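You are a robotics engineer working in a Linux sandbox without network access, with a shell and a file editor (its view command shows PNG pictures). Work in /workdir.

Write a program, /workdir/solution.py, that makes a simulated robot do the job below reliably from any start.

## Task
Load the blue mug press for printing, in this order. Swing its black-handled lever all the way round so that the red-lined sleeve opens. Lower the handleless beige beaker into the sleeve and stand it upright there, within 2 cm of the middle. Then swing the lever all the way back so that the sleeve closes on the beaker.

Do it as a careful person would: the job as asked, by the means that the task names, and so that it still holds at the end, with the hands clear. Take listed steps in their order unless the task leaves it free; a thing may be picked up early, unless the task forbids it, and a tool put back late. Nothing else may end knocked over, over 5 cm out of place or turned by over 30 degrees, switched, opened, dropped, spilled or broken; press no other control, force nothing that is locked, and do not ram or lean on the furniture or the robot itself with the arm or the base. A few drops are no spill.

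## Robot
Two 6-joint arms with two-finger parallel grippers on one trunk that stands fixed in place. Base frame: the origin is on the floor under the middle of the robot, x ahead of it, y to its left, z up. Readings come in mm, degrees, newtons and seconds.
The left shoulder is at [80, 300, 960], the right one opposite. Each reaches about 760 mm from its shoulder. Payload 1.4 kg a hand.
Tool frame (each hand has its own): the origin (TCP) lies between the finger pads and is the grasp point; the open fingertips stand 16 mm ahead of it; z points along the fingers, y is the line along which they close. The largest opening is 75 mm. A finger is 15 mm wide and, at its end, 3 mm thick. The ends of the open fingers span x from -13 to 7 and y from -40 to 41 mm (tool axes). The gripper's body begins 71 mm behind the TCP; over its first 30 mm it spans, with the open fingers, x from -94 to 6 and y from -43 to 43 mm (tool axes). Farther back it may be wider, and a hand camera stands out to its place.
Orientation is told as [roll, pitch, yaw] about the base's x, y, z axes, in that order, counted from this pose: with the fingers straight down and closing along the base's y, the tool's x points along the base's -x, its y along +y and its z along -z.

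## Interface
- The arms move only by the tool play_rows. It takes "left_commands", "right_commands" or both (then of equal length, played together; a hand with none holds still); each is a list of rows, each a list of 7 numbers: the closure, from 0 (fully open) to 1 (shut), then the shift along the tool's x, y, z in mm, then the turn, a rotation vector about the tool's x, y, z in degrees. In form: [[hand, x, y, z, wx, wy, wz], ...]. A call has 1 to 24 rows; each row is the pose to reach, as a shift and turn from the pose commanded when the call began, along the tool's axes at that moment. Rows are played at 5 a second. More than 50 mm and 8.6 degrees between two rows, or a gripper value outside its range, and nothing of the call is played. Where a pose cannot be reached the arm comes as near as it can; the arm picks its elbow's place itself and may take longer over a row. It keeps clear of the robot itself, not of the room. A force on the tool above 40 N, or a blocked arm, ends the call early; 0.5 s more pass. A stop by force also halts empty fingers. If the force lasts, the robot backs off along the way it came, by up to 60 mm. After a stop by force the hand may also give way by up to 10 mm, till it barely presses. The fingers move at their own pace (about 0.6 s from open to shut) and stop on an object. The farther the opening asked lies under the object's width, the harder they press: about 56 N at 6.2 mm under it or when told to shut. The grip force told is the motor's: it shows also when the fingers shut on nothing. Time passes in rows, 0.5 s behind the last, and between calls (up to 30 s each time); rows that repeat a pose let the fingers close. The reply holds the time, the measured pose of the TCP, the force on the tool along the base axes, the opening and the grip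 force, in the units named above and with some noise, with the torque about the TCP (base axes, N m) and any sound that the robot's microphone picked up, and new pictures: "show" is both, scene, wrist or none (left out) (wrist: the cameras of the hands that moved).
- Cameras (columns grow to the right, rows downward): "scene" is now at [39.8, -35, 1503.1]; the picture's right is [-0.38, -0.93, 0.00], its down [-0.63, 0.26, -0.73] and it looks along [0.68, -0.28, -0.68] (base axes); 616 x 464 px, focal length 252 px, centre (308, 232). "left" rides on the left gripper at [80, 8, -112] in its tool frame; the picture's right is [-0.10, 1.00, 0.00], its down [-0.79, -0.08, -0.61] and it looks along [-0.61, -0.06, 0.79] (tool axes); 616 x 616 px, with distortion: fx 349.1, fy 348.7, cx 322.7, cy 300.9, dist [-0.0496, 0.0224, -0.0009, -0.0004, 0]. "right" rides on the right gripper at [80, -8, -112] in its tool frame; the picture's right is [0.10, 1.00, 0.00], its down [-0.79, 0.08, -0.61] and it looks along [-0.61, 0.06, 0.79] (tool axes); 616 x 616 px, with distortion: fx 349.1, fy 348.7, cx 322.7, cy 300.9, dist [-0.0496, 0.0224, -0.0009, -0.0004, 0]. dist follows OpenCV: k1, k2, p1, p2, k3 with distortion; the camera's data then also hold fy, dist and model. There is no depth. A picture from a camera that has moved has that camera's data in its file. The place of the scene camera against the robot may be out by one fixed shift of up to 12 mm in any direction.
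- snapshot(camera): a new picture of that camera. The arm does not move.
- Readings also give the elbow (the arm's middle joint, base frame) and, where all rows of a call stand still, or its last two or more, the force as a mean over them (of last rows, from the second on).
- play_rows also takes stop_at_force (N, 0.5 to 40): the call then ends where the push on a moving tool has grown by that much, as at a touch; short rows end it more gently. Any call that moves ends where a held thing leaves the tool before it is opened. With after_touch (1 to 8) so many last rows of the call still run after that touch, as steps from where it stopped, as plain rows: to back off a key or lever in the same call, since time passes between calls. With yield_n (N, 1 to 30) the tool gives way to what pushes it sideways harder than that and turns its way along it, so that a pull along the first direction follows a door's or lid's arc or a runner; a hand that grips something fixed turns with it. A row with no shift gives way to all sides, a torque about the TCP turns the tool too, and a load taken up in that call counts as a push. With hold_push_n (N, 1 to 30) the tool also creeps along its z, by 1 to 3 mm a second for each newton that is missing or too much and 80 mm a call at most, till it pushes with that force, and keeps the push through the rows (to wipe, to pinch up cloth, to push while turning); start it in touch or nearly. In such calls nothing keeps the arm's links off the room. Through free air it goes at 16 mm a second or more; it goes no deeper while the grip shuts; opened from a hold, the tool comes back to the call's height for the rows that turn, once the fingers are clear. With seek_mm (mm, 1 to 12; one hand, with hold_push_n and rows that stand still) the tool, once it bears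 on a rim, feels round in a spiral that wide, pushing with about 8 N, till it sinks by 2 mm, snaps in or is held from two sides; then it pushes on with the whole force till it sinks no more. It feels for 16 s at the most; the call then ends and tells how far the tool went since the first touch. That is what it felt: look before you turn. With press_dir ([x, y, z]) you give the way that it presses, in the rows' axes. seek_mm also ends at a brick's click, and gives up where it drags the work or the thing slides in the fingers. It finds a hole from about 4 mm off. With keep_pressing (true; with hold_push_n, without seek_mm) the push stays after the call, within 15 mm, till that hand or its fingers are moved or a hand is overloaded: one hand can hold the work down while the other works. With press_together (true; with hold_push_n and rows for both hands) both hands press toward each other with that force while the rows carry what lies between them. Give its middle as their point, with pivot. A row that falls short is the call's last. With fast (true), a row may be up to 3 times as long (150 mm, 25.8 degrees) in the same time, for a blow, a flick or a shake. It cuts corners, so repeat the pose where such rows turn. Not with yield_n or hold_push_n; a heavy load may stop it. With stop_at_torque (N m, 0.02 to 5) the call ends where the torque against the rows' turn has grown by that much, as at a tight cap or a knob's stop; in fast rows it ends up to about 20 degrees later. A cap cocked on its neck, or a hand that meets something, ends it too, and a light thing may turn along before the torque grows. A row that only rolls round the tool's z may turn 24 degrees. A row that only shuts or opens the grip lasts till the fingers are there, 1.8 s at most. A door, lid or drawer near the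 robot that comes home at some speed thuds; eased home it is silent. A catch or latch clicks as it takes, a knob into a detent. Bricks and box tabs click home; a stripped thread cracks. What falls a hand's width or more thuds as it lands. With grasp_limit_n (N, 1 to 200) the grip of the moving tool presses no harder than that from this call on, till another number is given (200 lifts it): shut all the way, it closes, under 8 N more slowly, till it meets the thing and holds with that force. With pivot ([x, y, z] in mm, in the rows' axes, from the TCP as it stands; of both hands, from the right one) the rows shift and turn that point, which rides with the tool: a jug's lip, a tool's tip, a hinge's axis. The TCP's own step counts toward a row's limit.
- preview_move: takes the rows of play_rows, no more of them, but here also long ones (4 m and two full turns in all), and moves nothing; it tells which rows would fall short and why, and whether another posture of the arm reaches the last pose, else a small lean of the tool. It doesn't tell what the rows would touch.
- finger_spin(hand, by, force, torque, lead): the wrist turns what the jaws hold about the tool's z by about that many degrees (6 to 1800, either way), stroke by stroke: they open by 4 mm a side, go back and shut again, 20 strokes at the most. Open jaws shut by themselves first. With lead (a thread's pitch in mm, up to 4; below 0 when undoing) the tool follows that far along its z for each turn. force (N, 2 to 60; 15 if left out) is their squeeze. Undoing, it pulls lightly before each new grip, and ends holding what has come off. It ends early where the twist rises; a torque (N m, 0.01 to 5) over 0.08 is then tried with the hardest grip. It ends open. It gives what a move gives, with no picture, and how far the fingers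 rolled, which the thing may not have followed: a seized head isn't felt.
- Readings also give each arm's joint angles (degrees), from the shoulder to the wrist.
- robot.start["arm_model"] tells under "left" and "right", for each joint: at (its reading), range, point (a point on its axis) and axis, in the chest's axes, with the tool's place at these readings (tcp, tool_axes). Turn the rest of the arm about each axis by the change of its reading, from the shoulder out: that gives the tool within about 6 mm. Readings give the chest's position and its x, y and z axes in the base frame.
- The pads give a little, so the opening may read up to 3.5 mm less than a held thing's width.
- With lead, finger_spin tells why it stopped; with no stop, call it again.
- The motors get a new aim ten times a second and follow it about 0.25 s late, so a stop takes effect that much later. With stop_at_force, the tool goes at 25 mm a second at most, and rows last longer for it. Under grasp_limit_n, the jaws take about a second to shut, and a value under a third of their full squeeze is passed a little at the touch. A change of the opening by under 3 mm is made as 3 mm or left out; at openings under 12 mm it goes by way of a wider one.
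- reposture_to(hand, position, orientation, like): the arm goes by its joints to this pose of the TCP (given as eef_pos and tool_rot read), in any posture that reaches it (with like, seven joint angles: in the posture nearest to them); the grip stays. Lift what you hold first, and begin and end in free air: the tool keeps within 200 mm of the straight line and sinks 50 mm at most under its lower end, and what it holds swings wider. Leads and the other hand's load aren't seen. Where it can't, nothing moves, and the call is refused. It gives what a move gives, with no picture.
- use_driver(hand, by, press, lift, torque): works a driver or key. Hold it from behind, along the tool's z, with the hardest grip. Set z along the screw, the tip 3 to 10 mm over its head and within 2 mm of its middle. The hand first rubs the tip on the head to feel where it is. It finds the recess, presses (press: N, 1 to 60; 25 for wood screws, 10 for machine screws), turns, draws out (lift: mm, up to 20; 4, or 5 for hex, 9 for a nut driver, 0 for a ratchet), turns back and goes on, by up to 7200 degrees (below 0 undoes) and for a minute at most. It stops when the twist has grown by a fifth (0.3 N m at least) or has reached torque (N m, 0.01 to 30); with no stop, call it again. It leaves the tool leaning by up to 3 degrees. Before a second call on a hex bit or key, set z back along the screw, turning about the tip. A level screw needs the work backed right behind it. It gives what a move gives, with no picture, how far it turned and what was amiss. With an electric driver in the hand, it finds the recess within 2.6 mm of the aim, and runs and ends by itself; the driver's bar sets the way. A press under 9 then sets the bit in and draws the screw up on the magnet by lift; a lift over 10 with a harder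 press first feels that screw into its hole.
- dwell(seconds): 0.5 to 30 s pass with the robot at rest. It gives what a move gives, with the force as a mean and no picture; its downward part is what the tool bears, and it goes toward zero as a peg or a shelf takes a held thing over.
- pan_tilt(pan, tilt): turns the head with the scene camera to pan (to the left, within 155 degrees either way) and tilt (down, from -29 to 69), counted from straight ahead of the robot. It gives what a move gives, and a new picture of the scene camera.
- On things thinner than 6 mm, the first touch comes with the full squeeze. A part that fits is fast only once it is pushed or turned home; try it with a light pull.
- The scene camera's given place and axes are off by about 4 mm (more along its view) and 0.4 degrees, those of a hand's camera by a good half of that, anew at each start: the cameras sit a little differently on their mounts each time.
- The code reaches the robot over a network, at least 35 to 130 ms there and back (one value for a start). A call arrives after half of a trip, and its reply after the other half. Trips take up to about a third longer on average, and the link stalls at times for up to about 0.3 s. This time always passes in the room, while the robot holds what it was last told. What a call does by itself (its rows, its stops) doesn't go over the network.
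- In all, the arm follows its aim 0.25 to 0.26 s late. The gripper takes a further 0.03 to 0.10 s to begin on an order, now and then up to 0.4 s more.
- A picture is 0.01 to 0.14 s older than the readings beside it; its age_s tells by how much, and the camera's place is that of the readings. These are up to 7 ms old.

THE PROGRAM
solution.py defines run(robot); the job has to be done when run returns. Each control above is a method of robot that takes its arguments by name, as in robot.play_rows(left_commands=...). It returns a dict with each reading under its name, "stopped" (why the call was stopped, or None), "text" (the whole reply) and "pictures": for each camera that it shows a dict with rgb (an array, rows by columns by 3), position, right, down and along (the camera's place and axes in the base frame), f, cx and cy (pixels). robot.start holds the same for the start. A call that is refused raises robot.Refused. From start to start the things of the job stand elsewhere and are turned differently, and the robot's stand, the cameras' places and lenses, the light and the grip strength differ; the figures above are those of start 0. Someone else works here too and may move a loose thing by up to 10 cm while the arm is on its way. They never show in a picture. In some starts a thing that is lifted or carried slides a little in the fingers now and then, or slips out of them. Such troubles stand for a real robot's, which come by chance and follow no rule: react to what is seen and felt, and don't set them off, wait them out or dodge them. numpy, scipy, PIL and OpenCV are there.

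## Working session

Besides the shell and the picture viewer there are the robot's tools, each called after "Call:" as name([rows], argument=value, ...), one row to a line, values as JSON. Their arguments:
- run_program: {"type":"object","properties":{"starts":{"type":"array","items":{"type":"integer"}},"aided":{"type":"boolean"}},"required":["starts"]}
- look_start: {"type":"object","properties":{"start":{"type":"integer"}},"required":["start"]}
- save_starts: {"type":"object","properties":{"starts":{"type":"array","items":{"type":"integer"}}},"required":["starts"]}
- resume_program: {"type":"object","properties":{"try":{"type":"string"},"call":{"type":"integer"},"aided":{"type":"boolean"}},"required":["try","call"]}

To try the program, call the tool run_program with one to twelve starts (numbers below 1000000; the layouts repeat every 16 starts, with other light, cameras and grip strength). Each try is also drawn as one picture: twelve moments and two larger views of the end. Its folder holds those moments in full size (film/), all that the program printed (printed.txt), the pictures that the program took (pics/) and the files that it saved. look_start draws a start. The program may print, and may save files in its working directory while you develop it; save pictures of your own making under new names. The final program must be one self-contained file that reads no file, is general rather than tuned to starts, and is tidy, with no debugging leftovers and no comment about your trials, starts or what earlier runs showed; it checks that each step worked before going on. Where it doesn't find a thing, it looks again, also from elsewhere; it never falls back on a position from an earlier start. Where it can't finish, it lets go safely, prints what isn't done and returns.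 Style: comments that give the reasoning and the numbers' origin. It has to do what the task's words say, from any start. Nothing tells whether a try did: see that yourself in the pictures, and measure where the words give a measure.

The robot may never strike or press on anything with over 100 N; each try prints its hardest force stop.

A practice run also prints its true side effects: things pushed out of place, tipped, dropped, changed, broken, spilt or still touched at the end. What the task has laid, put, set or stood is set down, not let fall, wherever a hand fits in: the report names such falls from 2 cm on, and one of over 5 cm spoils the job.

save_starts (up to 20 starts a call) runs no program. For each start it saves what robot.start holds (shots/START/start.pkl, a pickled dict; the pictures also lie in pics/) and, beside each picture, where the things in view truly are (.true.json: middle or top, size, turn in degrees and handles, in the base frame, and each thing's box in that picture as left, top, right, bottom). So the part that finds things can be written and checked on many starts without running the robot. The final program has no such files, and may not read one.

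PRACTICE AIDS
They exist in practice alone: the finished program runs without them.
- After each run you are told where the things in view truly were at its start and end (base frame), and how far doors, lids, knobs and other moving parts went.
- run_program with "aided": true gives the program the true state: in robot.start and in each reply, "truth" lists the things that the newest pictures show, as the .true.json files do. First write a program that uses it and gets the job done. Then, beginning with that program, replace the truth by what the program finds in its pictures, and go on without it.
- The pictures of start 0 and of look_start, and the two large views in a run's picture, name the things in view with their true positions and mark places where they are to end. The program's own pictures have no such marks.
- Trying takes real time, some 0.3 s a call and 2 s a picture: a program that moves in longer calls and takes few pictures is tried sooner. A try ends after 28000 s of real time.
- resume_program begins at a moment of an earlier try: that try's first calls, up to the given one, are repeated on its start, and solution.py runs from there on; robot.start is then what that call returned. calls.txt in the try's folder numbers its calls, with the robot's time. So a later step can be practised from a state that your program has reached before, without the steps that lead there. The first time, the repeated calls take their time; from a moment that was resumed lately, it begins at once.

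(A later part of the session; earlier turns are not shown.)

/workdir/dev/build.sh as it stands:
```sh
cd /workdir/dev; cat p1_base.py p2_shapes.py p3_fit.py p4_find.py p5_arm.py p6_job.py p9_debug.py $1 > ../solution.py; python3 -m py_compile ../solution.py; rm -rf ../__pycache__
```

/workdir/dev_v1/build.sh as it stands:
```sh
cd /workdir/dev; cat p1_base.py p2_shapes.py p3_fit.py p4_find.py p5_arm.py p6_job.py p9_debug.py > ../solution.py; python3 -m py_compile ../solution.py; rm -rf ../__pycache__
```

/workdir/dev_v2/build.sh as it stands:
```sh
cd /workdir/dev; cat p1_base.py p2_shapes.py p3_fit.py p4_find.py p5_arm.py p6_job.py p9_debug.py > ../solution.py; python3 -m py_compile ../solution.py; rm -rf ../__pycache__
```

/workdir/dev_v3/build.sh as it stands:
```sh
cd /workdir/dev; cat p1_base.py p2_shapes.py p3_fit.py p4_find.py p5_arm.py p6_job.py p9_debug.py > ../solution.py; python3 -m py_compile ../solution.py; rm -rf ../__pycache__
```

Call:
run_program(starts=[101,102,103,104,105,106,107,109], aided=true)

```text
start 101: the program ran to its end; ended at 160 s after 89 calls; force stops 0; side effects: none; picture: runs/019_start101/film.png
truly, at the start (base frame, mm): mug press clamp middle [578.0, 158.0, 974.0], turned to 58.0 degrees (shut 0.0, open 58.0); bisque beaker middle [560.0, -136.0, 933.0], turned 95.0 degrees; hardboard place mat middle [563.0, 430.0, 886.0], turned -87.0 degrees; hardboard place mat middle [563.0, 430.0, 882.0], turned -90.0 degrees; mug press jaw middle [623.0, 154.0, 949.0], turned to -0.0 degrees (shut 0.0, open 14.0); transfer card middle [728.0, 430.0, 883.0], turned -93.0 degrees; transfer card middle [728.0, 430.0, 881.0], turned -90.0 degrees; mug press middle [683.0, 150.0, 960.0], turned -90.0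 degrees; mug with transfer middle [718.0, -97.0, 927.0], turned -90.0 degrees; screen bench fourth unit top drawer middle [667.0, 557.0, 741.0], slid to 0.0 (shut 0.0, open 380.0); heat press heat dial middle [649.0, 615.0, 922.0], turned to 0.0 degrees (shut 0.0, open 180.0)
truly, at the end (base frame, mm): mug press clamp middle [578.0, 158.0, 974.0], turned to 57.9 degrees (shut 0.0, open 58.0); bisque beaker middle [656.0, 151.0, 958.0], turned 112.0 degrees; hardboard place mat middle [563.0, 430.0, 886.0], turned -87.0 degrees; hardboard place mat middle [563.0, 430.0, 882.0], turned -90.0 degrees; mug press jaw middle [621.0, 154.0, 949.0], turned to 2.3 degrees (shut 0.0, open 14.0)
truly, parts that move: mug press clamp turns from 0 (shut) to 58 (open) degrees: 58 at the start, -0 to 58 on the way, 57.9 at the end; mug press jaw turns from 0 (shut) to 14 (open) degrees: -0 at the start, -0 to 2.4 on the way, 2.3 at the end; screen bench fourth unit top drawer slides from 0 (shut) to 380 (open) mm: 0 at the start, 0 to 0 on the way, 0 at the end; heat press heat dial turns from 0 (shut) to 180 (open) degrees: 0 at the start, 0 to 0 on the way, 0 at the end; mug press power switch turns from -24 (shut) to 24 (open) degrees: -24 at the start, -24 to -24 on the way, -24 at the end
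Done: the beaker stands in the closed sleeve.

start 102: the program ran to its end; ended at 133 s after 66 calls; force stops 0; side effects: bisque ware tipped; bisque ware was dropped, not set down; picture: runs/019_start102/film.png
truly, at the start (base frame, mm): mug press clamp middle [528.0, 58.0, 974.0], turned to 58.0 degrees (shut 0.0, open 58.0); bisque beaker middle [548.0, -207.0, 933.0], turned 11.0 degrees; mug press cradle top [598.0, 50.0, 904.0], turned -90.0 degrees; hardboard place mat middle [513.0, 330.0, 886.0], turned -87.0 degrees; hardboard place mat middle [513.0, 330.0, 882.0], turned -90.0 degrees; transfer card middle [678.0, 330.0, 883.0], turned -93.0 degrees; transfer card middle [678.0, 330.0, 881.0], turned -90.0 degrees; mug with transfer middle [668.0, -197.0, 927.0], turned -90.0 degrees; screen bench fourth unit top drawer middle [617.0, 457.0, 741.0], slid to 0.0 (shut 0.0, open 380.0); mug press jaw middle [573.0, 54.0, 949.0], turned to -0.0 degrees (shut 0.0, open 14.0); heat press power switch middle [631.0, 530.0, 1015.0], turned to -24.0 degrees (shut -24.0, open 24.0); mug press middle [633.0, 50.0, 960.0], turned -90.0 degrees; screen bench fourth unit second drawer middle [617.0, 457.0, 595.0], slid to 0.0 (shut 0.0, open 380.0)
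truly, at the end (base frame, mm): mug press clamp middle [510.0, 137.0, 974.0], turned to 0.0 degrees (shut 0.0, open 58.0); bisque beaker middle [512.0, -150.0, 912.0], turned -169.0 degrees; mug press cradle top [598.0, 50.0, 904.0], turned -90.0 degrees; hardboard place mat middle [513.0, 330.0, 886.0], turned -87.0 degrees; hardboard place mat middle [513.0, 330.0, 882.0], turned -90.0 degrees; heat press power switch middle [631.0, 530.0, 1015.0], turned to -24.0 degrees (shut -24.0, open 24.0); heat press heat dial middle [599.0, 515.0, 922.0], turned to 0.0 degrees (shut 0.0, open 180.0); mug press jaw middle [530.0, 96.0, 949.0], turned to -0.0 degrees (shut 0.0, open 14.0); transfer card middle [678.0, 330.0, 883.0], turned -93.0 degrees; transfer card middle [678.0, 330.0, 881.0], turned -90.0 degrees; mug with transfer middle [668.0, -197.0, 927.0], turned -90.0 degrees
truly, parts that move: mug press clamp turns from 0 (shut) to 58 (open) degrees: 58 at the start, -0 to 58 on the way, 0 at the end; screen bench fourth unit top drawer slides from 0 (shut) to 380 (open) mm: 0 at the start, 0 to 0 on the way, 0 at the end; mug press jaw turns from 0 (shut) to 14 (open) degrees: -0 at the start, -0 to -0 on the way, -0 at the end; heat press power switch turns from -24 (shut) to 24 (open) degrees: -24 at the start, -24 to -24 on the way, -24 at the end; screen bench fourth unit second drawer slides from 0 (shut) to 380 (open) mm: 0 at the start, 0 to 0 on the way, 0 at the end; heat press heat dial turns from 0 (shut) to 180 (open) degrees: 0 at the start, 0 to 0 on the way, 0 at the end; mug press power switch turns from -24 (shut) to 24 (open) degrees: -24 at the start, -24 to -24 on the way, -24 at the end
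LOST forced at row 7 of 17 [-38. -76. 246.]
LOST
Not done: stand the beaker in the sleeve, close the sleeve on it (the beaker is not to be seen).

start 103: the program ran to its end; ended at 205 s after 119 calls; force stops 0; side effects: none; picture: runs/019_start103/film.png
truly, at the start (base frame, mm): mug press clamp middle [578.0, 158.0, 974.0], turned to 58.0 degrees (shut 0.0, open 58.0); bisque beaker middle [572.0, -141.0, 933.0], turned -2.0 degrees; mug press cradle top [648.0, 150.0, 904.0], turned -90.0 degrees; hardboard place mat middle [563.0, 430.0, 886.0], turned -87.0 degrees; hardboard place mat middle [563.0, 430.0, 882.0], turned -90.0 degrees; mug press jaw middle [623.0, 154.0, 949.0], turned to -0.0 degrees (shut 0.0, open 14.0); transfer card middle [728.0, 430.0, 883.0], turned -93.0 degrees; transfer card middle [728.0, 430.0, 881.0], turned -90.0 degrees; mug press middle [683.0, 150.0, 960.0], turned -90.0 degrees; mug with transfer middle [718.0, -97.0, 927.0], turned -90.0 degrees; screen bench fourth unit top drawer middle [667.0, 557.0, 741.0], slid to 0.0 (shut 0.0, open 380.0)
truly, at the end (base frame, mm): mug press clamp middle [578.0, 158.0, 974.0], turned to 57.9 degrees (shut 0.0, open 58.0); bisque beaker middle [656.0, 152.0, 958.0], turned 51.0 degrees; hardboard place mat middle [563.0, 430.0, 886.0], turned -87.0 degrees; hardboard place mat middle [563.0, 430.0, 882.0], turned -90.0 degrees; mug press jaw middle [621.0, 154.0, 949.0], turned to 2.2 degrees (shut 0.0, open 14.0); heat press heat dial middle [649.0, 615.0, 922.0], turned to 0.0 degrees (shut 0.0, open 180.0)
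truly, parts that move: mug press clamp turns from 0 (shut) to 58 (open) degrees: 58 at the start, 0 to 58 on the way, 57.9 at the end; mug press jaw turns from 0 (shut) to 14 (open) degrees: -0 at the start, -0 to 2.3 on the way, 2.2 at the end; screen bench fourth unit top drawer slides from 0 (shut) to 380 (open) mm: 0 at the start, 0 to 0 on the way, 0 at the end; mug press power switch turns from -24 (shut) to 24 (open) degrees: -24 at the start, -24 to -24 on the way, -24 at the end; heat press heat dial turns from 0 (shut) to 180 (open) degrees: 0 at the start, 0 to 0 on the way, 0 at the end
Done: the beaker stands in the closed sleeve.

start 104: the program ran to its end; ended at 169 s after 90 calls; force stops 0; side effects: none; picture: runs/019_start104/film.png
truly, at the start (base frame, mm): mug press clamp middle [528.0, -42.0, 974.0], turned to 58.0 degrees (shut 0.0, open 58.0); bisque beaker middle [511.0, -326.0, 933.0], turned 55.0 degrees; mug press cradle top [598.0, -50.0, 904.0], turned -90.0 degrees; hardboard place mat middle [513.0, 230.0, 886.0], turned -87.0 degrees; hardboard place mat middle [513.0, 230.0, 882.0], turned -90.0 degrees; heat press heat dial middle [599.0, 415.0, 922.0], turned to 0.0 degrees (shut 0.0, open 180.0); screen bench fourth unit top drawer middle [617.0, 357.0, 741.0], slid to 0.0 (shut 0.0, open 380.0); transfer card middle [678.0, 230.0, 883.0], turned -93.0 degrees; transfer card middle [678.0, 230.0, 881.0], turned -90.0 degrees; heat press power switch middle [631.0, 430.0, 1015.0], turned to -24.0 degrees (shut -24.0, open 24.0); mug with transfer middle [668.0, -297.0, 927.0], turned -90.0 degrees; screen bench fourth unit second drawer middle [617.0, 357.0, 595.0], slid to 0.0 (shut 0.0, open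 380.0); mug press jaw middle [573.0, -46.0, 949.0], turned to -0.0 degrees (shut 0.0, open 14.0); heat press middle [698.0, 575.0, 947.0], turned -90.0 degrees
truly, at the end (base frame, mm): mug press clamp middle [528.0, -42.0, 974.0], turned to 57.9 degrees (shut 0.0, open 58.0); bisque beaker middle [605.0, -48.0, 958.0], turned 71.0 degrees; mug press cradle top [598.0, -50.0, 904.0], turned -90.0 degrees; hardboard place mat middle [513.0, 230.0, 886.0], turned -87.0 degrees; hardboard place mat middle [513.0, 230.0, 882.0], turned -90.0 degrees; heat press heat dial middle [599.0, 415.0, 922.0], turned to 0.0 degrees (shut 0.0, open 180.0); mug with transfer middle [668.0, -297.0, 927.0], turned -90.0 degrees; mug press jaw middle [570.0, -46.0, 949.0], turned to 2.6 degrees (shut 0.0, open 14.0); transfer card middle [678.0, 230.0, 883.0], turned -93.0 degrees; transfer card middle [678.0, 230.0, 881.0], turned -90.0 degrees; heat press hot plate middle [683.0, 620.0, 1117.0], slid to -0.0 (shut 0.0, open 14.0); heat press middle [698.0, 575.0, 947.0], turned -90.0 degrees
truly, parts that move: mug press clamp turns from 0 (shut) to 58 (open) degrees: 58 at the start, -0 to 58 on the way, 57.9 at the end; heat press heat dial turns from 0 (shut) to 180 (open) degrees: 0 at the start, 0 to 0 on the way, 0 at the end; screen bench fourth unit top drawer slides from 0 (shut) to 380 (open) mm: 0 at the start, 0 to 0 on the way, 0 at the end; heat press power switch turns from -24 (shut) to 24 (open) degrees: -24 at the start, -24 to -24 on the way, -24 at the end; screen bench fourth unit second drawer slides from 0 (shut) to 380 (open) mm: 0 at the start, 0 to 0 on the way, 0 at the end; mug press jaw turns from 0 (shut) to 14 (open) degrees: -0 at the start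, -0 to 2.8 on the way, 2.6 at the end; heat press hot plate slides from 0 (shut) to 14 (open) mm: -0 at the start, -0 to -0 on the way, -0 at the end; mug press power switch turns from -24 (shut) to 24 (open) degrees: -24 at the start, -24 to -24 on the way, -24 at the end
Done: the beaker stands in the closed sleeve.

start 105: the program ran to its end; ended at 197 s after 108 calls; force stops 0; side effects: none; picture: runs/019_start105/film.png
truly, at the start (base frame, mm): mug press clamp middle [528.0, 8.0, 974.0], turned to 58.0 degrees (shut 0.0, open 58.0); bisque beaker middle [500.0, -188.0, 933.0], turned 48.0 degrees; hardboard place mat middle [513.0, 280.0, 886.0], turned -87.0 degrees; hardboard place mat middle [513.0, 280.0, 882.0], turned -90.0 degrees; heat press heat dial middle [599.0, 465.0, 922.0], turned to 0.0 degrees (shut 0.0, open 180.0); transfer card middle [678.0, 280.0, 883.0], turned -93.0 degrees; transfer card middle [678.0, 280.0, 881.0], turned -90.0 degrees; mug with transfer middle [668.0, -247.0, 927.0], turned -90.0 degrees; screen bench fourth unit top drawer middle [617.0, 407.0, 741.0], slid to 0.0 (shut 0.0, open 380.0); mug press jaw middle [573.0, 4.0, 949.0], turned to -0.0 degrees (shut 0.0, open 14.0); screen bench fourth unit second drawer middle [617.0, 407.0, 595.0], slid to 0.0 (shut 0.0, open 380.0); mug press middle [633.0, 0.0, 960.0], turned -90.0 degrees; heat press middle [698.0, 625.0, 947.0], turned -90.0 degrees; screen bench fifth unit door middle [449.0, -162.0, 466.0], turned to 0.0 degrees (shut 0.0, open 95.0)
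truly, at the end (base frame, mm): mug press clamp middle [528.0, 8.0, 974.0], turned to 57.9 degrees (shut 0.0, open 58.0); bisque beaker middle [605.0, 1.0, 958.0], turned 69.0 degrees; mug press cradle top [598.0, 0.0, 904.0], turned -90.0 degrees; hardboard place mat middle [513.0, 280.0, 886.0], turned -87.0 degrees; hardboard place mat middle [513.0, 280.0, 882.0], turned -90.0 degrees; heat press power switch middle [631.0, 480.0, 1015.0], turned to -24.0 degrees (shut -24.0, open 24.0); heat press heat dial middle [599.0, 465.0, 922.0], turned to 0.0 degrees (shut 0.0, open 180.0); mug with transfer middle [668.0, -247.0, 927.0], turned -90.0 degrees; transfer card middle [678.0, 280.0, 883.0], turned -93.0 degrees; transfer card middle [678.0, 280.0, 881.0], turned -90.0 degrees
truly, parts that move: mug press clamp turns from 0 (shut) to 58 (open) degrees: 58 at the start, -0 to 58 on the way, 57.9 at the end; heat press heat dial turns from 0 (shut) to 180 (open) degrees: 0 at the start, 0 to 0 on the way, 0 at the end; screen bench fourth unit top drawer slides from 0 (shut) to 380 (open) mm: 0 at the start, 0 to 0 on the way, 0 at the end; mug press jaw turns from 0 (shut) to 14 (open) degrees: -0 at the start, -0 to 2.7 on the way, 2.6 at the end; screen bench fourth unit second drawer slides from 0 (shut) to 380 (open) mm: 0 at the start, 0 to 0 on the way, 0 at the end; screen bench fifth unit door turns from 0 (shut) to 95 (open) degrees: 0 at the start, 0 to 0 on the way, 0 at the end; heat press power switch turns from -24 (shut) to 24 (open) degrees: -24 at the start, -24 to -24 on the way, -24 at the end; mug press power switch turns from -24 (shut) to 24 (open) degrees: -24 at the start, -24 to -24 on the way, -24 at the end
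LOST forced at row 13 of 17 [ -4. -42. 168.]
LOST
Done: the beaker stands in the closed sleeve.

start 106: the program ran to its end; ended at 162 s after 90 calls; force stops 0; side effects: none; picture: runs/019_start106/film.png
truly, at the start (base frame, mm): mug press clamp middle [528.0, 8.0, 974.0], turned to 58.0 degrees (shut 0.0, open 58.0); bisque beaker middle [468.0, -271.0, 933.0], turned 32.0 degrees; mug press cradle top [598.0, 0.0, 904.0], turned -90.0 degrees; hardboard place mat middle [513.0, 280.0, 886.0], turned -87.0 degrees; hardboard place mat middle [513.0, 280.0, 882.0], turned -90.0 degrees; heat press heat dial middle [599.0, 465.0, 922.0], turned to 0.0 degrees (shut 0.0, open 180.0); transfer card middle [678.0, 280.0, 883.0], turned -93.0 degrees; transfer card middle [678.0, 280.0, 881.0], turned -90.0 degrees; screen bench fourth unit top drawer middle [617.0, 407.0, 741.0], slid to 0.0 (shut 0.0, open 380.0); heat press power switch middle [631.0, 480.0, 1015.0], turned to -24.0 degrees (shut -24.0, open 24.0); mug press jaw middle [573.0, 4.0, 949.0], turned to -0.0 degrees (shut 0.0, open 14.0); mug with transfer middle [668.0, -247.0, 927.0], turned -90.0 degrees; screen bench fourth unit second drawer middle [617.0, 407.0, 595.0], slid to 0.0 (shut 0.0, open 380.0); mug press middle [633.0, 0.0, 960.0], turned -90.0 degrees; heat press middle [698.0, 625.0, 947.0], turned -90.0 degrees
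truly, at the end (base frame, mm): mug press clamp middle [528.0, 8.0, 974.0], turned to 57.9 degrees (shut 0.0, open 58.0); bisque beaker middle [604.0, 3.0, 959.0], turned 18.0 degrees; mug press cradle top [598.0, 0.0, 904.0], turned -90.0 degrees; hardboard place mat middle [513.0, 280.0, 886.0], turned -87.0 degrees; hardboard place mat middle [513.0, 280.0, 882.0], turned -90.0 degrees; heat press heat dial middle [599.0, 465.0, 922.0], turned to 0.0 degrees (shut 0.0, open 180.0); mug with transfer middle [668.0, -247.0, 927.0], turned -90.0 degrees; transfer card middle [678.0, 280.0, 883.0], turned -93.0 degrees; transfer card middle [678.0, 280.0, 881.0], turned -90.0 degrees
truly, parts that move: mug press clamp turns from 0 (shut) to 58 (open) degrees: 58 at the start, -0 to 58 on the way, 57.9 at the end; heat press heat dial turns from 0 (shut) to 180 (open) degrees: 0 at the start, 0 to 0 on the way, 0 at the end; screen bench fourth unit top drawer slides from 0 (shut) to 380 (open) mm: 0 at the start, 0 to 0 on the way, 0 at the end; heat press power switch turns from -24 (shut) to 24 (open) degrees: -24 at the start, -24 to -24 on the way, -24 at the end; mug press jaw turns from 0 (shut) to 14 (open) degrees: -0 at the start, -0 to 2.9 on the way, 2.8 at the end; screen bench fourth unit second drawer slides from 0 (shut) to 380 (open) mm: 0 at the start, 0 to 0 on the way, 0 at the end; mug press power switch turns from -24 (shut) to 24 (open) degrees: -24 at the start, -24 to -24 on the way, -24 at the end
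Done: the beaker stands in the closed sleeve.

start 107: the program ran to its end; ended at 306 s after 187 calls; force stops 0; side effects: bisque ware was dropped, not set down; bisque beaker was let fall 7 cm into its place; picture: runs/019_start107/film.png
truly, at the start (base frame, mm): mug press clamp middle [578.0, 158.0, 974.0], turned to 58.0 degrees (shut 0.0, open 58.0); bisque beaker middle [607.0, -72.0, 933.0], turned 170.0 degrees; hardboard place mat middle [563.0, 430.0, 886.0], turned -87.0 degrees; hardboard place mat middle [563.0, 430.0, 882.0], turned -90.0 degrees; mug press jaw middle [623.0, 154.0, 949.0], turned to -0.0 degrees (shut 0.0, open 14.0); transfer card middle [728.0, 430.0, 883.0], turned -93.0 degrees; transfer card middle [728.0, 430.0, 881.0], turned -90.0 degrees; mug press middle [683.0, 150.0, 960.0], turned -90.0 degrees; mug with transfer middle [718.0, -97.0, 927.0], turned -90.0 degrees; screen bench fourth unit top drawer middle [667.0, 557.0, 741.0], slid to 0.0 (shut 0.0, open 380.0)
truly, at the end (base frame, mm): mug press clamp middle [578.0, 158.0, 974.0], turned to 57.9 degrees (shut 0.0, open 58.0); bisque beaker middle [657.0, 151.0, 958.0], turned -122.0 degrees; hardboard place mat middle [563.0, 430.0, 886.0], turned -87.0 degrees; hardboard place mat middle [563.0, 430.0, 882.0], turned -90.0 degrees; mug press jaw middle [620.0, 154.0, 949.0], turned to 2.3 degrees (shut 0.0, open 14.0)
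truly, parts that move: mug press clamp turns from 0 (shut) to 58 (open) degrees: 58 at the start, -0 to 58 on the way, 57.9 at the end; mug press jaw turns from 0 (shut) to 14 (open) degrees: -0 at the start, -0 to 2.4 on the way, 2.3 at the end; screen bench fourth unit top drawer slides from 0 (shut) to 380 (open) mm: 0 at the start, 0 to 0 on the way, 0 at the end; mug press power switch turns from -24 (shut) to 24 (open) degrees: -24 at the start, -24 to -24 on the way, -24 at the end; heat press heat dial turns from 0 (shut) to 180 (open) degrees: 0 at the start, 0 to 0 on the way, 0 at the end
REGRIP 6.008851628591785
LOST
LOST forced at row 11 of 17 [-14. -46. 183.]
LOST
Done: the beaker stands in the closed sleeve.

start 109: the program ran to its end; ended at 135 s after 68 calls; force stops 0; side effects: bisque ware tipped; bisque ware was dropped, not set down; picture: runs/019_start109/film.png
truly, at the start (base frame, mm): mug press clamp middle [528.0, 8.0, 974.0], turned to 58.0 degrees (shut 0.0, open 58.0); bisque beaker middle [484.0, -250.0, 933.0], turned -116.0 degrees; mug press cradle top [598.0, 0.0, 904.0], turned -90.0 degrees; hardboard place mat middle [513.0, 280.0, 886.0], turned -87.0 degrees; hardboard place mat middle [513.0, 280.0, 882.0], turned -90.0 degrees; heat press heat dial middle [599.0, 465.0, 922.0], turned to 0.0 degrees (shut 0.0, open 180.0); transfer card middle [678.0, 280.0, 883.0], turned -93.0 degrees; transfer card middle [678.0, 280.0, 881.0], turned -90.0 degrees; screen bench fourth unit top drawer middle [617.0, 407.0, 741.0], slid to 0.0 (shut 0.0, open 380.0); mug press jaw middle [573.0, 4.0, 949.0], turned to -0.0 degrees (shut 0.0, open 14.0); mug with transfer middle [668.0, -247.0, 927.0],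 turned -90.0 degrees; screen bench fourth unit second drawer middle [617.0, 407.0, 595.0], slid to 0.0 (shut 0.0, open 380.0); mug press middle [633.0, 0.0, 960.0], turned -90.0 degrees; heat press middle [698.0, 625.0, 947.0], turned -90.0 degrees
truly, at the end (base frame, mm): mug press clamp middle [509.0, 88.0, 974.0], turned to 0.0 degrees (shut 0.0, open 58.0); bisque beaker middle [444.0, -115.0, 912.0], turned -29.0 degrees; mug press cradle top [598.0, 0.0, 904.0], turned -90.0 degrees; hardboard place mat middle [513.0, 280.0, 886.0], turned -87.0 degrees; hardboard place mat middle [513.0, 280.0, 882.0], turned -90.0 degrees; heat press heat dial middle [599.0, 465.0, 922.0], turned to 0.0 degrees (shut 0.0, open 180.0); mug press jaw middle [530.0, 47.0, 949.0], turned to -0.0 degrees (shut 0.0, open 14.0); mug with transfer middle [668.0, -247.0, 927.0], turned -90.0 degrees; transfer card middle [678.0, 280.0, 883.0], turned -93.0 degrees; transfer card middle [678.0, 280.0, 881.0], turned -90.0 degrees
truly, parts that move: mug press clamp turns from 0 (shut) to 58 (open) degrees: 58 at the start, -0 to 58 on the way, 0 at the end; heat press heat dial turns from 0 (shut) to 180 (open) degrees: 0 at the start, 0 to 0 on the way, 0 at the end; screen bench fourth unit top drawer slides from 0 (shut) to 380 (open) mm: 0 at the start, 0 to 0 on the way, 0 at the end; mug press jaw turns from 0 (shut) to 14 (open) degrees: -0 at the start, -0 to -0 on the way, -0 at the end; screen bench fourth unit second drawer slides from 0 (shut) to 380 (open) mm: 0 at the start, 0 to 0 on the way, 0 at the end; mug press power switch turns from -24 (shut) to 24 (open) degrees: -24 at the start, -24 to -24 on the way, -24 at the end; heat press power switch turns from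 -24 (shut) to 24 (open) degrees: -24 at the start, -24 to -24 on the way, -24 at the end
LOST forced at row 7 of 17 [-36. -74. 242.]
LOST
Not done: stand the beaker in the sleeve, close the sleeve on it (the beaker is not to be seen).
```

```bash
cd /workdir; for s in 107 105 103; do echo == $s; grep -n "width\|PLAN\|LOST\|heights\|hold \|beaker at\|not seen\|REGRIP" runs/019_start$s/log.txt | cut -c1-150; done
```

```text
== 107
48:beaker at [ -40.3 -225.6   -0.7]
49:PLAN right [-100. -160.    0.] 48
71:   width 2.7
85:   width 3.0
91:   hold [ 1.8 -0.1 -0.6 -0.1  3.1 -2.4]
97:   hold [ 1.9 -0.2 -0.8 -0.3  3.1 -2.5]
103:   heights [11.4  7.7  4.1  2.8  2.5  2.1]
108:   hold [ 2.  -0.2 -0.9 -0.4  3.  -2.6]
117:beaker at [ -97.2 -159.9    1. ]
118:PLAN left [ 1.  0. 24.] 58
138:   width 2.9
154:   width 3.0
160:   hold [ 2.   4.3 -0.   0.2  0.3 11.7]
161:REGRIP 6.008851628591785
167:   heights [15.7 11.8  8.7  7.9  7.3  6.8]
176:beaker at [-101.3 -168.7    0.1]
177:PLAN left [ 1.  0. 24.] 58
198:   width 2.9
212:   width 3.0
218:   hold [ 2.   0.1  0.  -1.6  0.5  1.4]
220:LOST
228:beaker at [-127.  -210.8    0.5]
229:PLAN left [ 1.  0. 24.] 58
250:   width 2.9
265:   width 3.0
271:   hold [ 1.9 -0.1  0.1 -0.8  0.7  1.4]
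277:   hold [ 1.9  0.1  0.1 -0.6  0.7  1.4]
278:LOST forced at row 11 of 17 [-14. -46. 183.]
280:LOST
289:beaker at [-15.4 -14.1  24. ]
290:PLAN left [ 1.  0. 24.] 58
312:   width 2.9
327:   width 3.0
333:   hold [ 2.  -0.2 -0.2 -0.6  0.7  1.1]
339:   hold [ 2.1 -0.3 -0.2 -0.7  0.7  1.1]
346:   heights [35.6 34.5 34.  27.3 27.7 26.2 26. ]
351:   hold [ 2.1 -0.1 -0.2 -0.6  0.6  0.9]
== 105
48:beaker at [ -98.  -189.7    0.1]
49:PLAN right [ 1.  0. 24.] 56
55:   beaker not seen 49 66
66:beaker at [-120.3 -130.9    0.7]
67:PLAN right [ 1.  0. 24.] 54
87:   width 2.7
101:   width 3.1
107:   hold [ 1.3  2.4 -0.2  2.4  3.   0.2]
108:LOST forced at row 13 of 17 [ -4. -42. 168.]
110:LOST
119:beaker at [-12.7  -7.8  23. ]
120:PLAN right [ 1.  0. 24.] 54
141:   width 2.7
156:   width 3.1
162:   hold [ 1.2 -0.1 -0.5  1.1  3.   1.9]
168:   hold [ 1.2 -0.1 -0.5  1.   2.9  1.8]
175:   heights [37.5 34.5 30.5 27.1 26.8 26.8 26.6]
180:   hold [ 1.2  0.1 -0.7  1.1  3.   1.7]
== 103
47:beaker at [ -75.4 -294.4    1.1]
48:PLAN left [ 1.  0. 24.] 62
53:   beaker not seen 0 0
63:beaker at [  -6.5 -301.5    0. ]
64:PLAN right [-100. -160.    0.] 48
87:   width 2.6
101:   width 3.2
107:   hold [ 1.2  0.4 -0.8 -2.   1.2 -1. ]
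113:   hold [ 1.4  0.3 -0.9 -2.1  1.1 -1.3]
119:   heights [19.8 15.1  4.9  4.7  4.1  3.6]
124:   hold [ 1.3  0.5 -0.9 -2.1  1.2 -1. ]
133:beaker at [ -93.  -159.4    0.4]
134:PLAN left [ 1.  0. 24.] 54
155:   width 3.0
169:   width 3.2
175:   hold [ 1.6  0.6  0.2 -0.4  0.1  1.2]
181:   hold [ 1.6  0.5 -0.1 -0.2  0.2  1.1]
187:   hold [ 1.8  0.5 -0.1 -0.2  0.1  1.1]
197:   heights [47.6 44.9 43.4 39.6 34.4 32.3 26.6 26.2 25.6 25.5]
202:   hold [ 1.6  0.5  0.2 -0.1  0.2  1.1]
```

```bash
cd /workdir/dev; sh build.sh; tail -3 ../solution.py
```

```text
    builtins.print(*a, file=_log, flush=True)
    if str(a[0]).startswith(("Done", "Not done", "LOST", "REGRIP")):
        builtins.print(*a)
```

Call:
run_program(starts=[200,201,202,203,204,205,206,207,208,209,210,211], aided=true)

```text
start 200: the simulator could not run this start; take another

start 201: the program ran to its end; ended at 163 s after 84 calls; force stops 0; side effects: none; picture: runs/020_start201/film.png
truly, at the start (base frame, mm): mug press clamp middle [528.0, 8.0, 974.0], turned to 58.0 degrees (shut 0.0, open 58.0); bisque beaker middle [500.0, -188.0, 933.0], turned 48.0 degrees; hardboard place mat middle [513.0, 280.0, 886.0], turned -87.0 degrees; hardboard place mat middle [513.0, 280.0, 882.0], turned -90.0 degrees; heat press heat dial middle [599.0, 465.0, 922.0], turned to 0.0 degrees (shut 0.0, open 180.0); transfer card middle [678.0, 280.0, 883.0], turned -93.0 degrees; transfer card middle [678.0, 280.0, 881.0], turned -90.0 degrees; mug with transfer middle [668.0, -247.0, 927.0], turned -90.0 degrees; screen bench fourth unit top drawer middle [617.0, 407.0, 741.0], slid to 0.0 (shut 0.0, open 380.0); mug press jaw middle [573.0, 4.0, 949.0], turned to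 -0.0 degrees (shut 0.0, open 14.0); screen bench fourth unit second drawer middle [617.0, 407.0, 595.0], slid to 0.0 (shut 0.0, open 380.0); mug press middle [633.0, 0.0, 960.0], turned -90.0 degrees; heat press middle [698.0, 625.0, 947.0], turned -90.0 degrees; screen bench fifth unit door middle [449.0, -162.0, 466.0], turned to 0.0 degrees (shut 0.0, open 95.0)
truly, at the end (base frame, mm): mug press clamp middle [528.0, 8.0, 974.0], turned to 57.9 degrees (shut 0.0, open 58.0); bisque beaker middle [605.0, 2.0, 959.0], turned 71.0 degrees; mug press cradle top [598.0, 0.0, 904.0], turned -90.0 degrees; hardboard place mat middle [513.0, 280.0, 886.0], turned -87.0 degrees; hardboard place mat middle [513.0, 280.0, 882.0], turned -90.0 degrees; heat press heat dial middle [599.0, 465.0, 922.0], turned to 0.0 degrees (shut 0.0, open 180.0); mug with transfer middle [668.0, -247.0, 927.0], turned -90.0 degrees; transfer card middle [678.0, 280.0, 883.0], turned -93.0 degrees; transfer card middle [678.0, 280.0, 881.0], turned -90.0 degrees
truly, parts that move: mug press clamp turns from 0 (shut) to 58 (open) degrees: 58 at the start, -0 to 58 on the way, 57.9 at the end; heat press heat dial turns from 0 (shut) to 180 (open) degrees: 0 at the start, 0 to 0 on the way, 0 at the end; screen bench fourth unit top drawer slides from 0 (shut) to 380 (open) mm: 0 at the start, 0 to 0 on the way, 0 at the end; mug press jaw turns from 0 (shut) to 14 (open) degrees: -0 at the start, -0 to 2.8 on the way, 2.6 at the end; screen bench fourth unit second drawer slides from 0 (shut) to 380 (open) mm: 0 at the start, 0 to 0 on the way, 0 at the end; screen bench fifth unit door turns from 0 (shut) to 95 (open) degrees: 0 at the start, 0 to 0 on the way, 0 at the end; mug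 press power switch turns from -24 (shut) to 24 (open) degrees: -24 at the start, -24 to -24 on the way, -24 at the end; heat press power switch turns from -24 (shut) to 24 (open) degrees: -24 at the start, -24 to -24 on the way, -24 at the end
Done: the beaker stands in the closed sleeve.

start 202: the simulator could not run this start; take another

start 203: the program ran to its end; ended at 165 s after 92 calls; force stops 0; side effects: none; picture: runs/020_start203/film.png
truly, at the start (base frame, mm): mug press clamp middle [578.0, 158.0, 974.0], turned to 58.0 degrees (shut 0.0, open 58.0); bisque beaker middle [607.0, -72.0, 933.0], turned 170.0 degrees; hardboard place mat middle [563.0, 430.0, 886.0], turned -87.0 degrees; hardboard place mat middle [563.0, 430.0, 882.0], turned -90.0 degrees; mug press jaw middle [623.0, 154.0, 949.0], turned to -0.0 degrees (shut 0.0, open 14.0); transfer card middle [728.0, 430.0, 883.0], turned -93.0 degrees; transfer card middle [728.0, 430.0, 881.0], turned -90.0 degrees; mug press middle [683.0, 150.0, 960.0], turned -90.0 degrees; mug with transfer middle [718.0, -97.0, 927.0], turned -90.0 degrees; screen bench fourth unit top drawer middle [667.0, 557.0, 741.0], slid to 0.0 (shut 0.0, open 380.0)
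truly, at the end (base frame, mm): mug press clamp middle [578.0, 158.0, 974.0], turned to 57.9 degrees (shut 0.0, open 58.0); bisque beaker middle [656.0, 151.0, 958.0], turned -128.0 degrees; hardboard place mat middle [563.0, 430.0, 886.0], turned -87.0 degrees; hardboard place mat middle [563.0, 430.0, 882.0], turned -90.0 degrees; mug press jaw middle [620.0, 154.0, 949.0], turned to 2.4 degrees (shut 0.0, open 14.0)
truly, parts that move: mug press clamp turns from 0 (shut) to 58 (open) degrees: 58 at the start, -0 to 58 on the way, 57.9 at the end; mug press jaw turns from 0 (shut) to 14 (open) degrees: -0 at the start, -0 to 2.5 on the way, 2.4 at the end; screen bench fourth unit top drawer slides from 0 (shut) to 380 (open) mm: 0 at the start, 0 to 0 on the way, 0 at the end; mug press power switch turns from -24 (shut) to 24 (open) degrees: -24 at the start, -24 to -24 on the way, -24 at the end; heat press heat dial turns from 0 (shut) to 180 (open) degrees: 0 at the start, 0 to 0 on the way, 0 at the end
Done: the beaker stands in the closed sleeve.

start 204: the simulator could not run this start; take another

start 205: the program ran to its end; ended at 229 s after 117 calls; force stops 0; side effects: bisque ware tipped; bisque ware was dropped, not set down; bisque beaker was let fall 6 cm into its place; picture: runs/020_start205/film.png
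truly, at the start (base frame, mm): mug press clamp middle [528.0, 8.0, 974.0], turned to 58.0 degrees (shut 0.0, open 58.0); bisque beaker middle [484.0, -250.0, 933.0], turned -116.0 degrees; mug press cradle top [598.0, 0.0, 904.0], turned -90.0 degrees; hardboard place mat middle [513.0, 280.0, 886.0], turned -87.0 degrees; hardboard place mat middle [513.0, 280.0, 882.0], turned -90.0 degrees; heat press heat dial middle [599.0, 465.0, 922.0], turned to 0.0 degrees (shut 0.0, open 180.0); transfer card middle [678.0, 280.0, 883.0], turned -93.0 degrees; transfer card middle [678.0, 280.0, 881.0], turned -90.0 degrees; screen bench fourth unit top drawer middle [617.0, 407.0, 741.0], slid to 0.0 (shut 0.0, open 380.0); mug press jaw middle [573.0, 4.0, 949.0], turned to -0.0 degrees (shut 0.0, open 14.0); mug with transfer middle [668.0, -247.0, 927.0], turned -90.0 degrees; screen bench fourth unit second drawer middle [617.0, 407.0, 595.0], slid to 0.0 (shut 0.0, open 380.0); mug press middle [633.0, 0.0, 960.0], turned -90.0 degrees; heat press middle [698.0, 625.0, 947.0], turned -90.0 degrees
truly, at the end (base frame, mm): mug press clamp middle [510.0, 87.0, 974.0], turned to 0.0 degrees (shut 0.0, open 58.0); bisque beaker middle [528.0, -149.0, 925.0], turned -142.0 degrees; mug press cradle top [598.0, 0.0, 904.0], turned -90.0 degrees; hardboard place mat middle [513.0, 280.0, 886.0], turned -87.0 degrees; hardboard place mat middle [513.0, 280.0, 882.0], turned -90.0 degrees; heat press heat dial middle [599.0, 465.0, 922.0], turned to 0.0 degrees (shut 0.0, open 180.0); mug press jaw middle [530.0, 47.0, 949.0], turned to -0.0 degrees (shut 0.0, open 14.0); mug with transfer middle [668.0, -247.0, 927.0], turned -90.0 degrees; transfer card middle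 [678.0, 280.0, 883.0], turned -93.0 degrees; transfer card middle [678.0, 280.0, 881.0], turned -90.0 degrees
truly, parts that move: mug press clamp turns from 0 (shut) to 58 (open) degrees: 58 at the start, -0 to 58 on the way, 0 at the end; heat press heat dial turns from 0 (shut) to 180 (open) degrees: 0 at the start, 0 to 0 on the way, 0 at the end; screen bench fourth unit top drawer slides from 0 (shut) to 380 (open) mm: 0 at the start, 0 to 0 on the way, 0 at the end; mug press jaw turns from 0 (shut) to 14 (open) degrees: -0 at the start, -0 to -0 on the way, -0 at the end; screen bench fourth unit second drawer slides from 0 (shut) to 380 (open) mm: 0 at the start, 0 to 0 on the way, 0 at the end; mug press power switch turns from -24 (shut) to 24 (open) degrees: -24 at the start, -24 to -24 on the way, -24 at the end; heat press power switch turns from -24 (shut) to 24 (open) degrees: -24 at the start, -24 to -24 on the way, -24 at the end
LOST
REGRIP 8.83657690170358
LOST
Not done: stand the beaker in the sleeve, close the sleeve on it (the beaker is not to be seen).

start 206: the simulator could not run this start; take another

start 207: the program ran to its end; ended at 175 s after 88 calls; force stops 0; side effects: none; picture: runs/020_start207/film.png
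truly, at the start (base frame, mm): mug press clamp middle [528.0, -42.0, 974.0], turned to 58.0 degrees (shut 0.0, open 58.0); bisque beaker middle [454.0, -140.0, 933.0], turned -91.0 degrees; hardboard place mat middle [513.0, 230.0, 886.0], turned -87.0 degrees; hardboard place mat middle [513.0, 230.0, 882.0], turned -90.0 degrees; heat press heat dial middle [599.0, 415.0, 922.0], turned to 0.0 degrees (shut 0.0, open 180.0); mug with transfer middle [668.0, -297.0, 927.0], turned -90.0 degrees; screen bench fourth unit top drawer middle [617.0, 357.0, 741.0], slid to 0.0 (shut 0.0, open 380.0); transfer card middle [678.0, 230.0, 883.0], turned -93.0 degrees; transfer card middle [678.0, 230.0, 881.0], turned -90.0 degrees; mug press jaw middle [573.0, -46.0, 949.0], turned to -0.0 degrees (shut 0.0, open 14.0); screen bench fourth unit second drawer middle [617.0, 357.0, 595.0], slid to 0.0 (shut 0.0, open 380.0); mug press middle [633.0, -50.0, 960.0], turned -90.0 degrees; heat press middle [698.0, 575.0, 947.0], turned -90.0 degrees; screen bench fifth unit door middle [449.0, -212.0, 466.0], turned to 0.0 degrees (shut 0.0, open 95.0)
truly, at the end (base frame, mm): mug press clamp middle [528.0, -42.0, 974.0], turned to 57.9 degrees (shut 0.0, open 58.0); bisque beaker middle [605.0, -47.0, 958.0], turned -111.0 degrees; mug press cradle top [598.0, -50.0, 904.0], turned -90.0 degrees; hardboard place mat middle [513.0, 230.0, 886.0], turned -87.0 degrees; hardboard place mat middle [513.0, 230.0, 882.0], turned -90.0 degrees; heat press power switch middle [631.0, 430.0, 1015.0], turned to -24.0 degrees (shut -24.0, open 24.0); heat press heat dial middle [599.0, 415.0, 922.0], turned to 0.0 degrees (shut 0.0, open 180.0); mug with transfer middle [668.0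, -297.0, 927.0], turned -90.0 degrees; mug press jaw middle [570.0, -45.0, 949.0], turned to 2.9 degrees (shut 0.0, open 14.0); heat press hot plate middle [683.0, 620.0, 1117.0], slid to -0.0 (shut 0.0, open 14.0); transfer card middle [678.0, 230.0, 883.0], turned -93.0 degrees; transfer card middle [678.0, 230.0, 881.0], turned -90.0 degrees
truly, parts that move: mug press clamp turns from 0 (shut) to 58 (open) degrees: 58 at the start, -0 to 58 on the way, 57.9 at the end; heat press heat dial turns from 0 (shut) to 180 (open) degrees: 0 at the start, 0 to 0 on the way, 0 at the end; screen bench fourth unit top drawer slides from 0 (shut) to 380 (open) mm: 0 at the start, 0 to 0 on the way, 0 at the end; mug press jaw turns from 0 (shut) to 14 (open) degrees: -0 at the start, -0 to 3.1 on the way, 2.9 at the end; screen bench fourth unit second drawer slides from 0 (shut) to 380 (open) mm: 0 at the start, 0 to 0 on the way, 0 at the end; screen bench fifth unit door turns from 0 (shut) to 95 (open) degrees: 0 at the start, 0 to 0 on the way, 0 at the end; heat press hot plate slides from 0 (shut) to 14 (open) mm: -0 at the start, -0 to -0 on the way, -0 at the end; mug press power switch turns from -24 (shut) to 24 (open) degrees: -24 at the start, -24 to -24 on the way, -24 at the end
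Done: the beaker stands in the closed sleeve.

start 208: the program ran to its end; ended at 183 s after 91 calls; force stops 0; side effects: none; picture: runs/020_start208/film.png
truly, at the start (base frame, mm): mug press clamp middle [528.0, 8.0, 974.0], turned to 58.0 degrees (shut 0.0, open 58.0); bisque beaker middle [528.0, -220.0, 933.0], turned -39.0 degrees; mug press cradle top [598.0, 0.0, 904.0], turned -90.0 degrees; hardboard place mat middle [513.0, 280.0, 886.0], turned -87.0 degrees; hardboard place mat middle [513.0, 280.0, 882.0], turned -90.0 degrees; heat press heat dial middle [599.0, 465.0, 922.0], turned to 0.0 degrees (shut 0.0, open 180.0); transfer card middle [678.0, 280.0, 883.0], turned -93.0 degrees; transfer card middle [678.0, 280.0, 881.0], turned -90.0 degrees; screen bench fourth unit top drawer middle [617.0, 407.0, 741.0], slid to 0.0 (shut 0.0, open 380.0); mug with transfer middle [668.0, -247.0, 927.0], turned -90.0 degrees; heat press power switch middle [631.0, 480.0, 1015.0], turned to -24.0 degrees (shut -24.0, open 24.0); mug press jaw middle [573.0, 4.0, 949.0], turned to -0.0 degrees (shut 0.0, open 14.0); screen bench fourth unit second drawer middle [617.0, 407.0, 595.0], slid to 0.0 (shut 0.0, open 380.0); mug press middle [633.0, 0.0, 960.0], turned -90.0 degrees; heat press middle [698.0, 625.0, 947.0], turned -90.0 degrees; screen bench fifth unit door middle [449.0, -162.0, 466.0], turned to 0.0 degrees (shut 0.0, open 95.0)
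truly, at the end (base frame, mm): mug press clamp middle [528.0, 8.0, 974.0], turned to 57.9 degrees (shut 0.0, open 58.0); bisque beaker middle [605.0, 2.0, 958.0], turned -50.0 degrees; mug press cradle top [598.0, 0.0, 904.0], turned -90.0 degrees; hardboard place mat middle [513.0, 280.0, 886.0], turned -87.0 degrees; hardboard place mat middle [513.0, 280.0, 882.0], turned -90.0 degrees; heat press heat dial middle [599.0, 465.0, 922.0], turned to 0.0 degrees (shut 0.0, open 180.0); mug with transfer middle [668.0, -247.0, 927.0], turned -90.0 degrees; transfer card middle [678.0, 280.0, 883.0], turned -93.0 degrees; transfer card middle [678.0, 280.0, 881.0], turned -90.0 degrees
truly, parts that move: mug press clamp turns from 0 (shut) to 58 (open) degrees: 58 at the start, -0 to 58 on the way, 57.9 at the end; heat press heat dial turns from 0 (shut) to 180 (open) degrees: 0 at the start, 0 to 0 on the way, 0 at the end; screen bench fourth unit top drawer slides from 0 (shut) to 380 (open) mm: 0 at the start, 0 to 0 on the way, 0 at the end; heat press power switch turns from -24 (shut) to 24 (open) degrees: -24 at the start, -24 to -24 on the way, -24 at the end; mug press jaw turns from 0 (shut) to 14 (open) degrees: -0 at the start, -0 to 2.7 on the way, 2.6 at the end; screen bench fourth unit second drawer slides from 0 (shut) to 380 (open) mm: 0 at the start, 0 to 0 on the way, 0 at the end; screen bench fifth unit door turns from 0 (shut) to 95 (open) degrees: 0 at the start, 0 to 0 on the way, 0 at the end; mug press power switch turns from -24 (shut) to 24 (open) degrees: -24 at the start, -24 to -24 on the way, -24 at the end
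Done: the beaker stands in the closed sleeve.

start 209: the simulator could not run this start; take another

start 210: the program ran to its end; ended at 183 s after 86 calls; force stops 0; side effects: none; picture: runs/020_start210/film.png
truly, at the start (base frame, mm): mug press clamp middle [528.0, 58.0, 974.0], turned to 58.0 degrees (shut 0.0, open 58.0); bisque beaker middle [462.0, -243.0, 933.0], turned 117.0 degrees; mug press cradle top [598.0, 50.0, 904.0], turned -90.0 degrees; hardboard place mat middle [513.0, 330.0, 886.0], turned -87.0 degrees; hardboard place mat middle [513.0, 330.0, 882.0], turned -90.0 degrees; transfer card middle [678.0, 330.0, 883.0], turned -93.0 degrees; transfer card middle [678.0, 330.0, 881.0], turned -90.0 degrees; screen bench fourth unit top drawer middle [617.0, 457.0, 741.0], slid to 0.0 (shut 0.0, open 380.0); mug press jaw middle [573.0, 54.0, 949.0], turned to -0.0 degrees (shut 0.0, open 14.0); heat press power switch middle [631.0, 530.0, 1015.0], turned to -24.0 degrees (shut -24.0, open 24.0); mug with transfer middle [668.0, -197.0, 927.0], turned -90.0 degrees; mug press middle [633.0, 50.0, 960.0], turned -90.0 degrees; screen bench fourth unit second drawer middle [617.0, 457.0, 595.0], slid to 0.0 (shut 0.0, open 380.0)
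truly, at the end (base frame, mm): mug press clamp middle [528.0, 58.0, 974.0], turned to 57.9 degrees (shut 0.0, open 58.0); bisque beaker middle [605.0, 52.0, 958.0], turned 130.0 degrees; hardboard place mat middle [513.0, 330.0, 886.0], turned -87.0 degrees; hardboard place mat middle [513.0, 330.0, 882.0], turned -90.0 degrees; heat press heat dial middle [599.0, 515.0, 922.0], turned to 0.0 degrees (shut 0.0, open 180.0); heat press power switch middle [631.0, 530.0, 1015.0], turned to -24.0 degrees (shut -24.0, open 24.0); transfer card middle [678.0, 330.0, 883.0], turned -93.0 degrees; transfer card middle [678.0, 330.0, 881.0], turned -90.0 degrees; mug press jaw middle [570.0, 54.0, 949.0], turned to 2.7 degrees (shut 0.0, open 14.0); mug with transfer middle [668.0, -197.0, 927.0], turned -90.0 degrees
truly, parts that move: mug press clamp turns from 0 (shut) to 58 (open) degrees: 58 at the start, -0 to 58 on the way, 57.9 at the end; screen bench fourth unit top drawer slides from 0 (shut) to 380 (open) mm: 0 at the start, 0 to 0 on the way, 0 at the end; mug press jaw turns from 0 (shut) to 14 (open) degrees: -0 at the start, -0 to 2.8 on the way, 2.7 at the end; heat press power switch turns from -24 (shut) to 24 (open) degrees: -24 at the start, -24 to -24 on the way, -24 at the end; screen bench fourth unit second drawer slides from 0 (shut) to 380 (open) mm: 0 at the start, 0 to 0 on the way, 0 at the end; heat press heat dial turns from 0 (shut) to 180 (open) degrees: 0 at the start, 0 to 0 on the way, 0 at the end; mug press power switch turns from -24 (shut) to 24 (open) degrees: -24 at the start, -24 to -24 on the way, -24 at the end
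Done: the beaker stands in the closed sleeve.

start 211: the program ran to its end; ended at 160 s after 84 calls; force stops 0; side effects: none; picture: runs/020_start211/film.png
truly, at the start (base frame, mm): mug press clamp middle [528.0, 8.0, 974.0], turned to 58.0 degrees (shut 0.0, open 58.0); bisque beaker middle [451.0, -224.0, 933.0], turned -79.0 degrees; mug press cradle top [598.0, 0.0, 904.0], turned -90.0 degrees; hardboard place mat middle [513.0, 280.0, 886.0], turned -87.0 degrees; hardboard place mat middle [513.0, 280.0, 882.0], turned -90.0 degrees; heat press heat dial middle [599.0, 465.0, 922.0], turned to 0.0 degrees (shut 0.0, open 180.0); transfer card middle [678.0, 280.0, 883.0], turned -93.0 degrees; transfer card middle [678.0, 280.0, 881.0], turned -90.0 degrees; screen bench fourth unit top drawer middle [617.0, 407.0, 741.0], slid to 0.0 (shut 0.0, open 380.0); heat press power switch middle [631.0, 480.0, 1015.0], turned to -24.0 degrees (shut -24.0, open 24.0); mug press jaw middle [573.0, 4.0, 949.0], turned to -0.0 degrees (shut 0.0, open 14.0); mug with transfer middle [668.0, -247.0, 927.0], turned -90.0 degrees; screen bench fourth unit second drawer middle [617.0, 407.0, 595.0], slid to 0.0 (shut 0.0, open 380.0); heat press middle [698.0, 625.0, 947.0], turned -90.0 degrees; mug press middle [633.0, 0.0, 960.0], turned -90.0 degrees
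truly, at the end (base frame, mm): mug press clamp middle [528.0, 8.0, 974.0], turned to 57.9 degrees (shut 0.0, open 58.0); bisque beaker middle [605.0, 3.0, 958.0], turned -51.0 degrees; mug press cradle top [598.0, 0.0, 904.0], turned -90.0 degrees; hardboard place mat middle [513.0, 280.0, 886.0], turned -87.0 degrees; hardboard place mat middle [513.0, 280.0, 882.0], turned -90.0 degrees; heat press power switch middle [631.0, 480.0, 1015.0], turned to -24.0 degrees (shut -24.0, open 24.0); heat press heat dial middle [599.0, 465.0, 922.0], turned to 0.0 degrees (shut 0.0, open 180.0); mug with transfer middle [668.0, -247.0, 927.0], turned -90.0 degrees; transfer card middle [678.0, 280.0, 883.0], turned -93.0 degrees; transfer card middle [678.0, 280.0, 881.0], turned -90.0 degrees
truly, parts that move: mug press clamp turns from 0 (shut) to 58 (open) degrees: 58 at the start, -0 to 58 on the way, 57.9 at the end; heat press heat dial turns from 0 (shut) to 180 (open) degrees: 0 at the start, 0 to 0 on the way, 0 at the end; screen bench fourth unit top drawer slides from 0 (shut) to 380 (open) mm: 0 at the start, 0 to 0 on the way, 0 at the end; heat press power switch turns from -24 (shut) to 24 (open) degrees: -24 at the start, -24 to -24 on the way, -24 at the end; mug press jaw turns from 0 (shut) to 14 (open) degrees: -0 at the start, -0 to 3.1 on the way, 2.9 at the end; screen bench fourth unit second drawer slides from 0 (shut) to 380 (open) mm: 0 at the start, 0 to 0 on the way, 0 at the end; mug press power switch turns from -24 (shut) to 24 (open) degrees: -24 at the start, -24 to -24 on the way, -24 at the end
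Done: the beaker stands in the closed sleeve.
```

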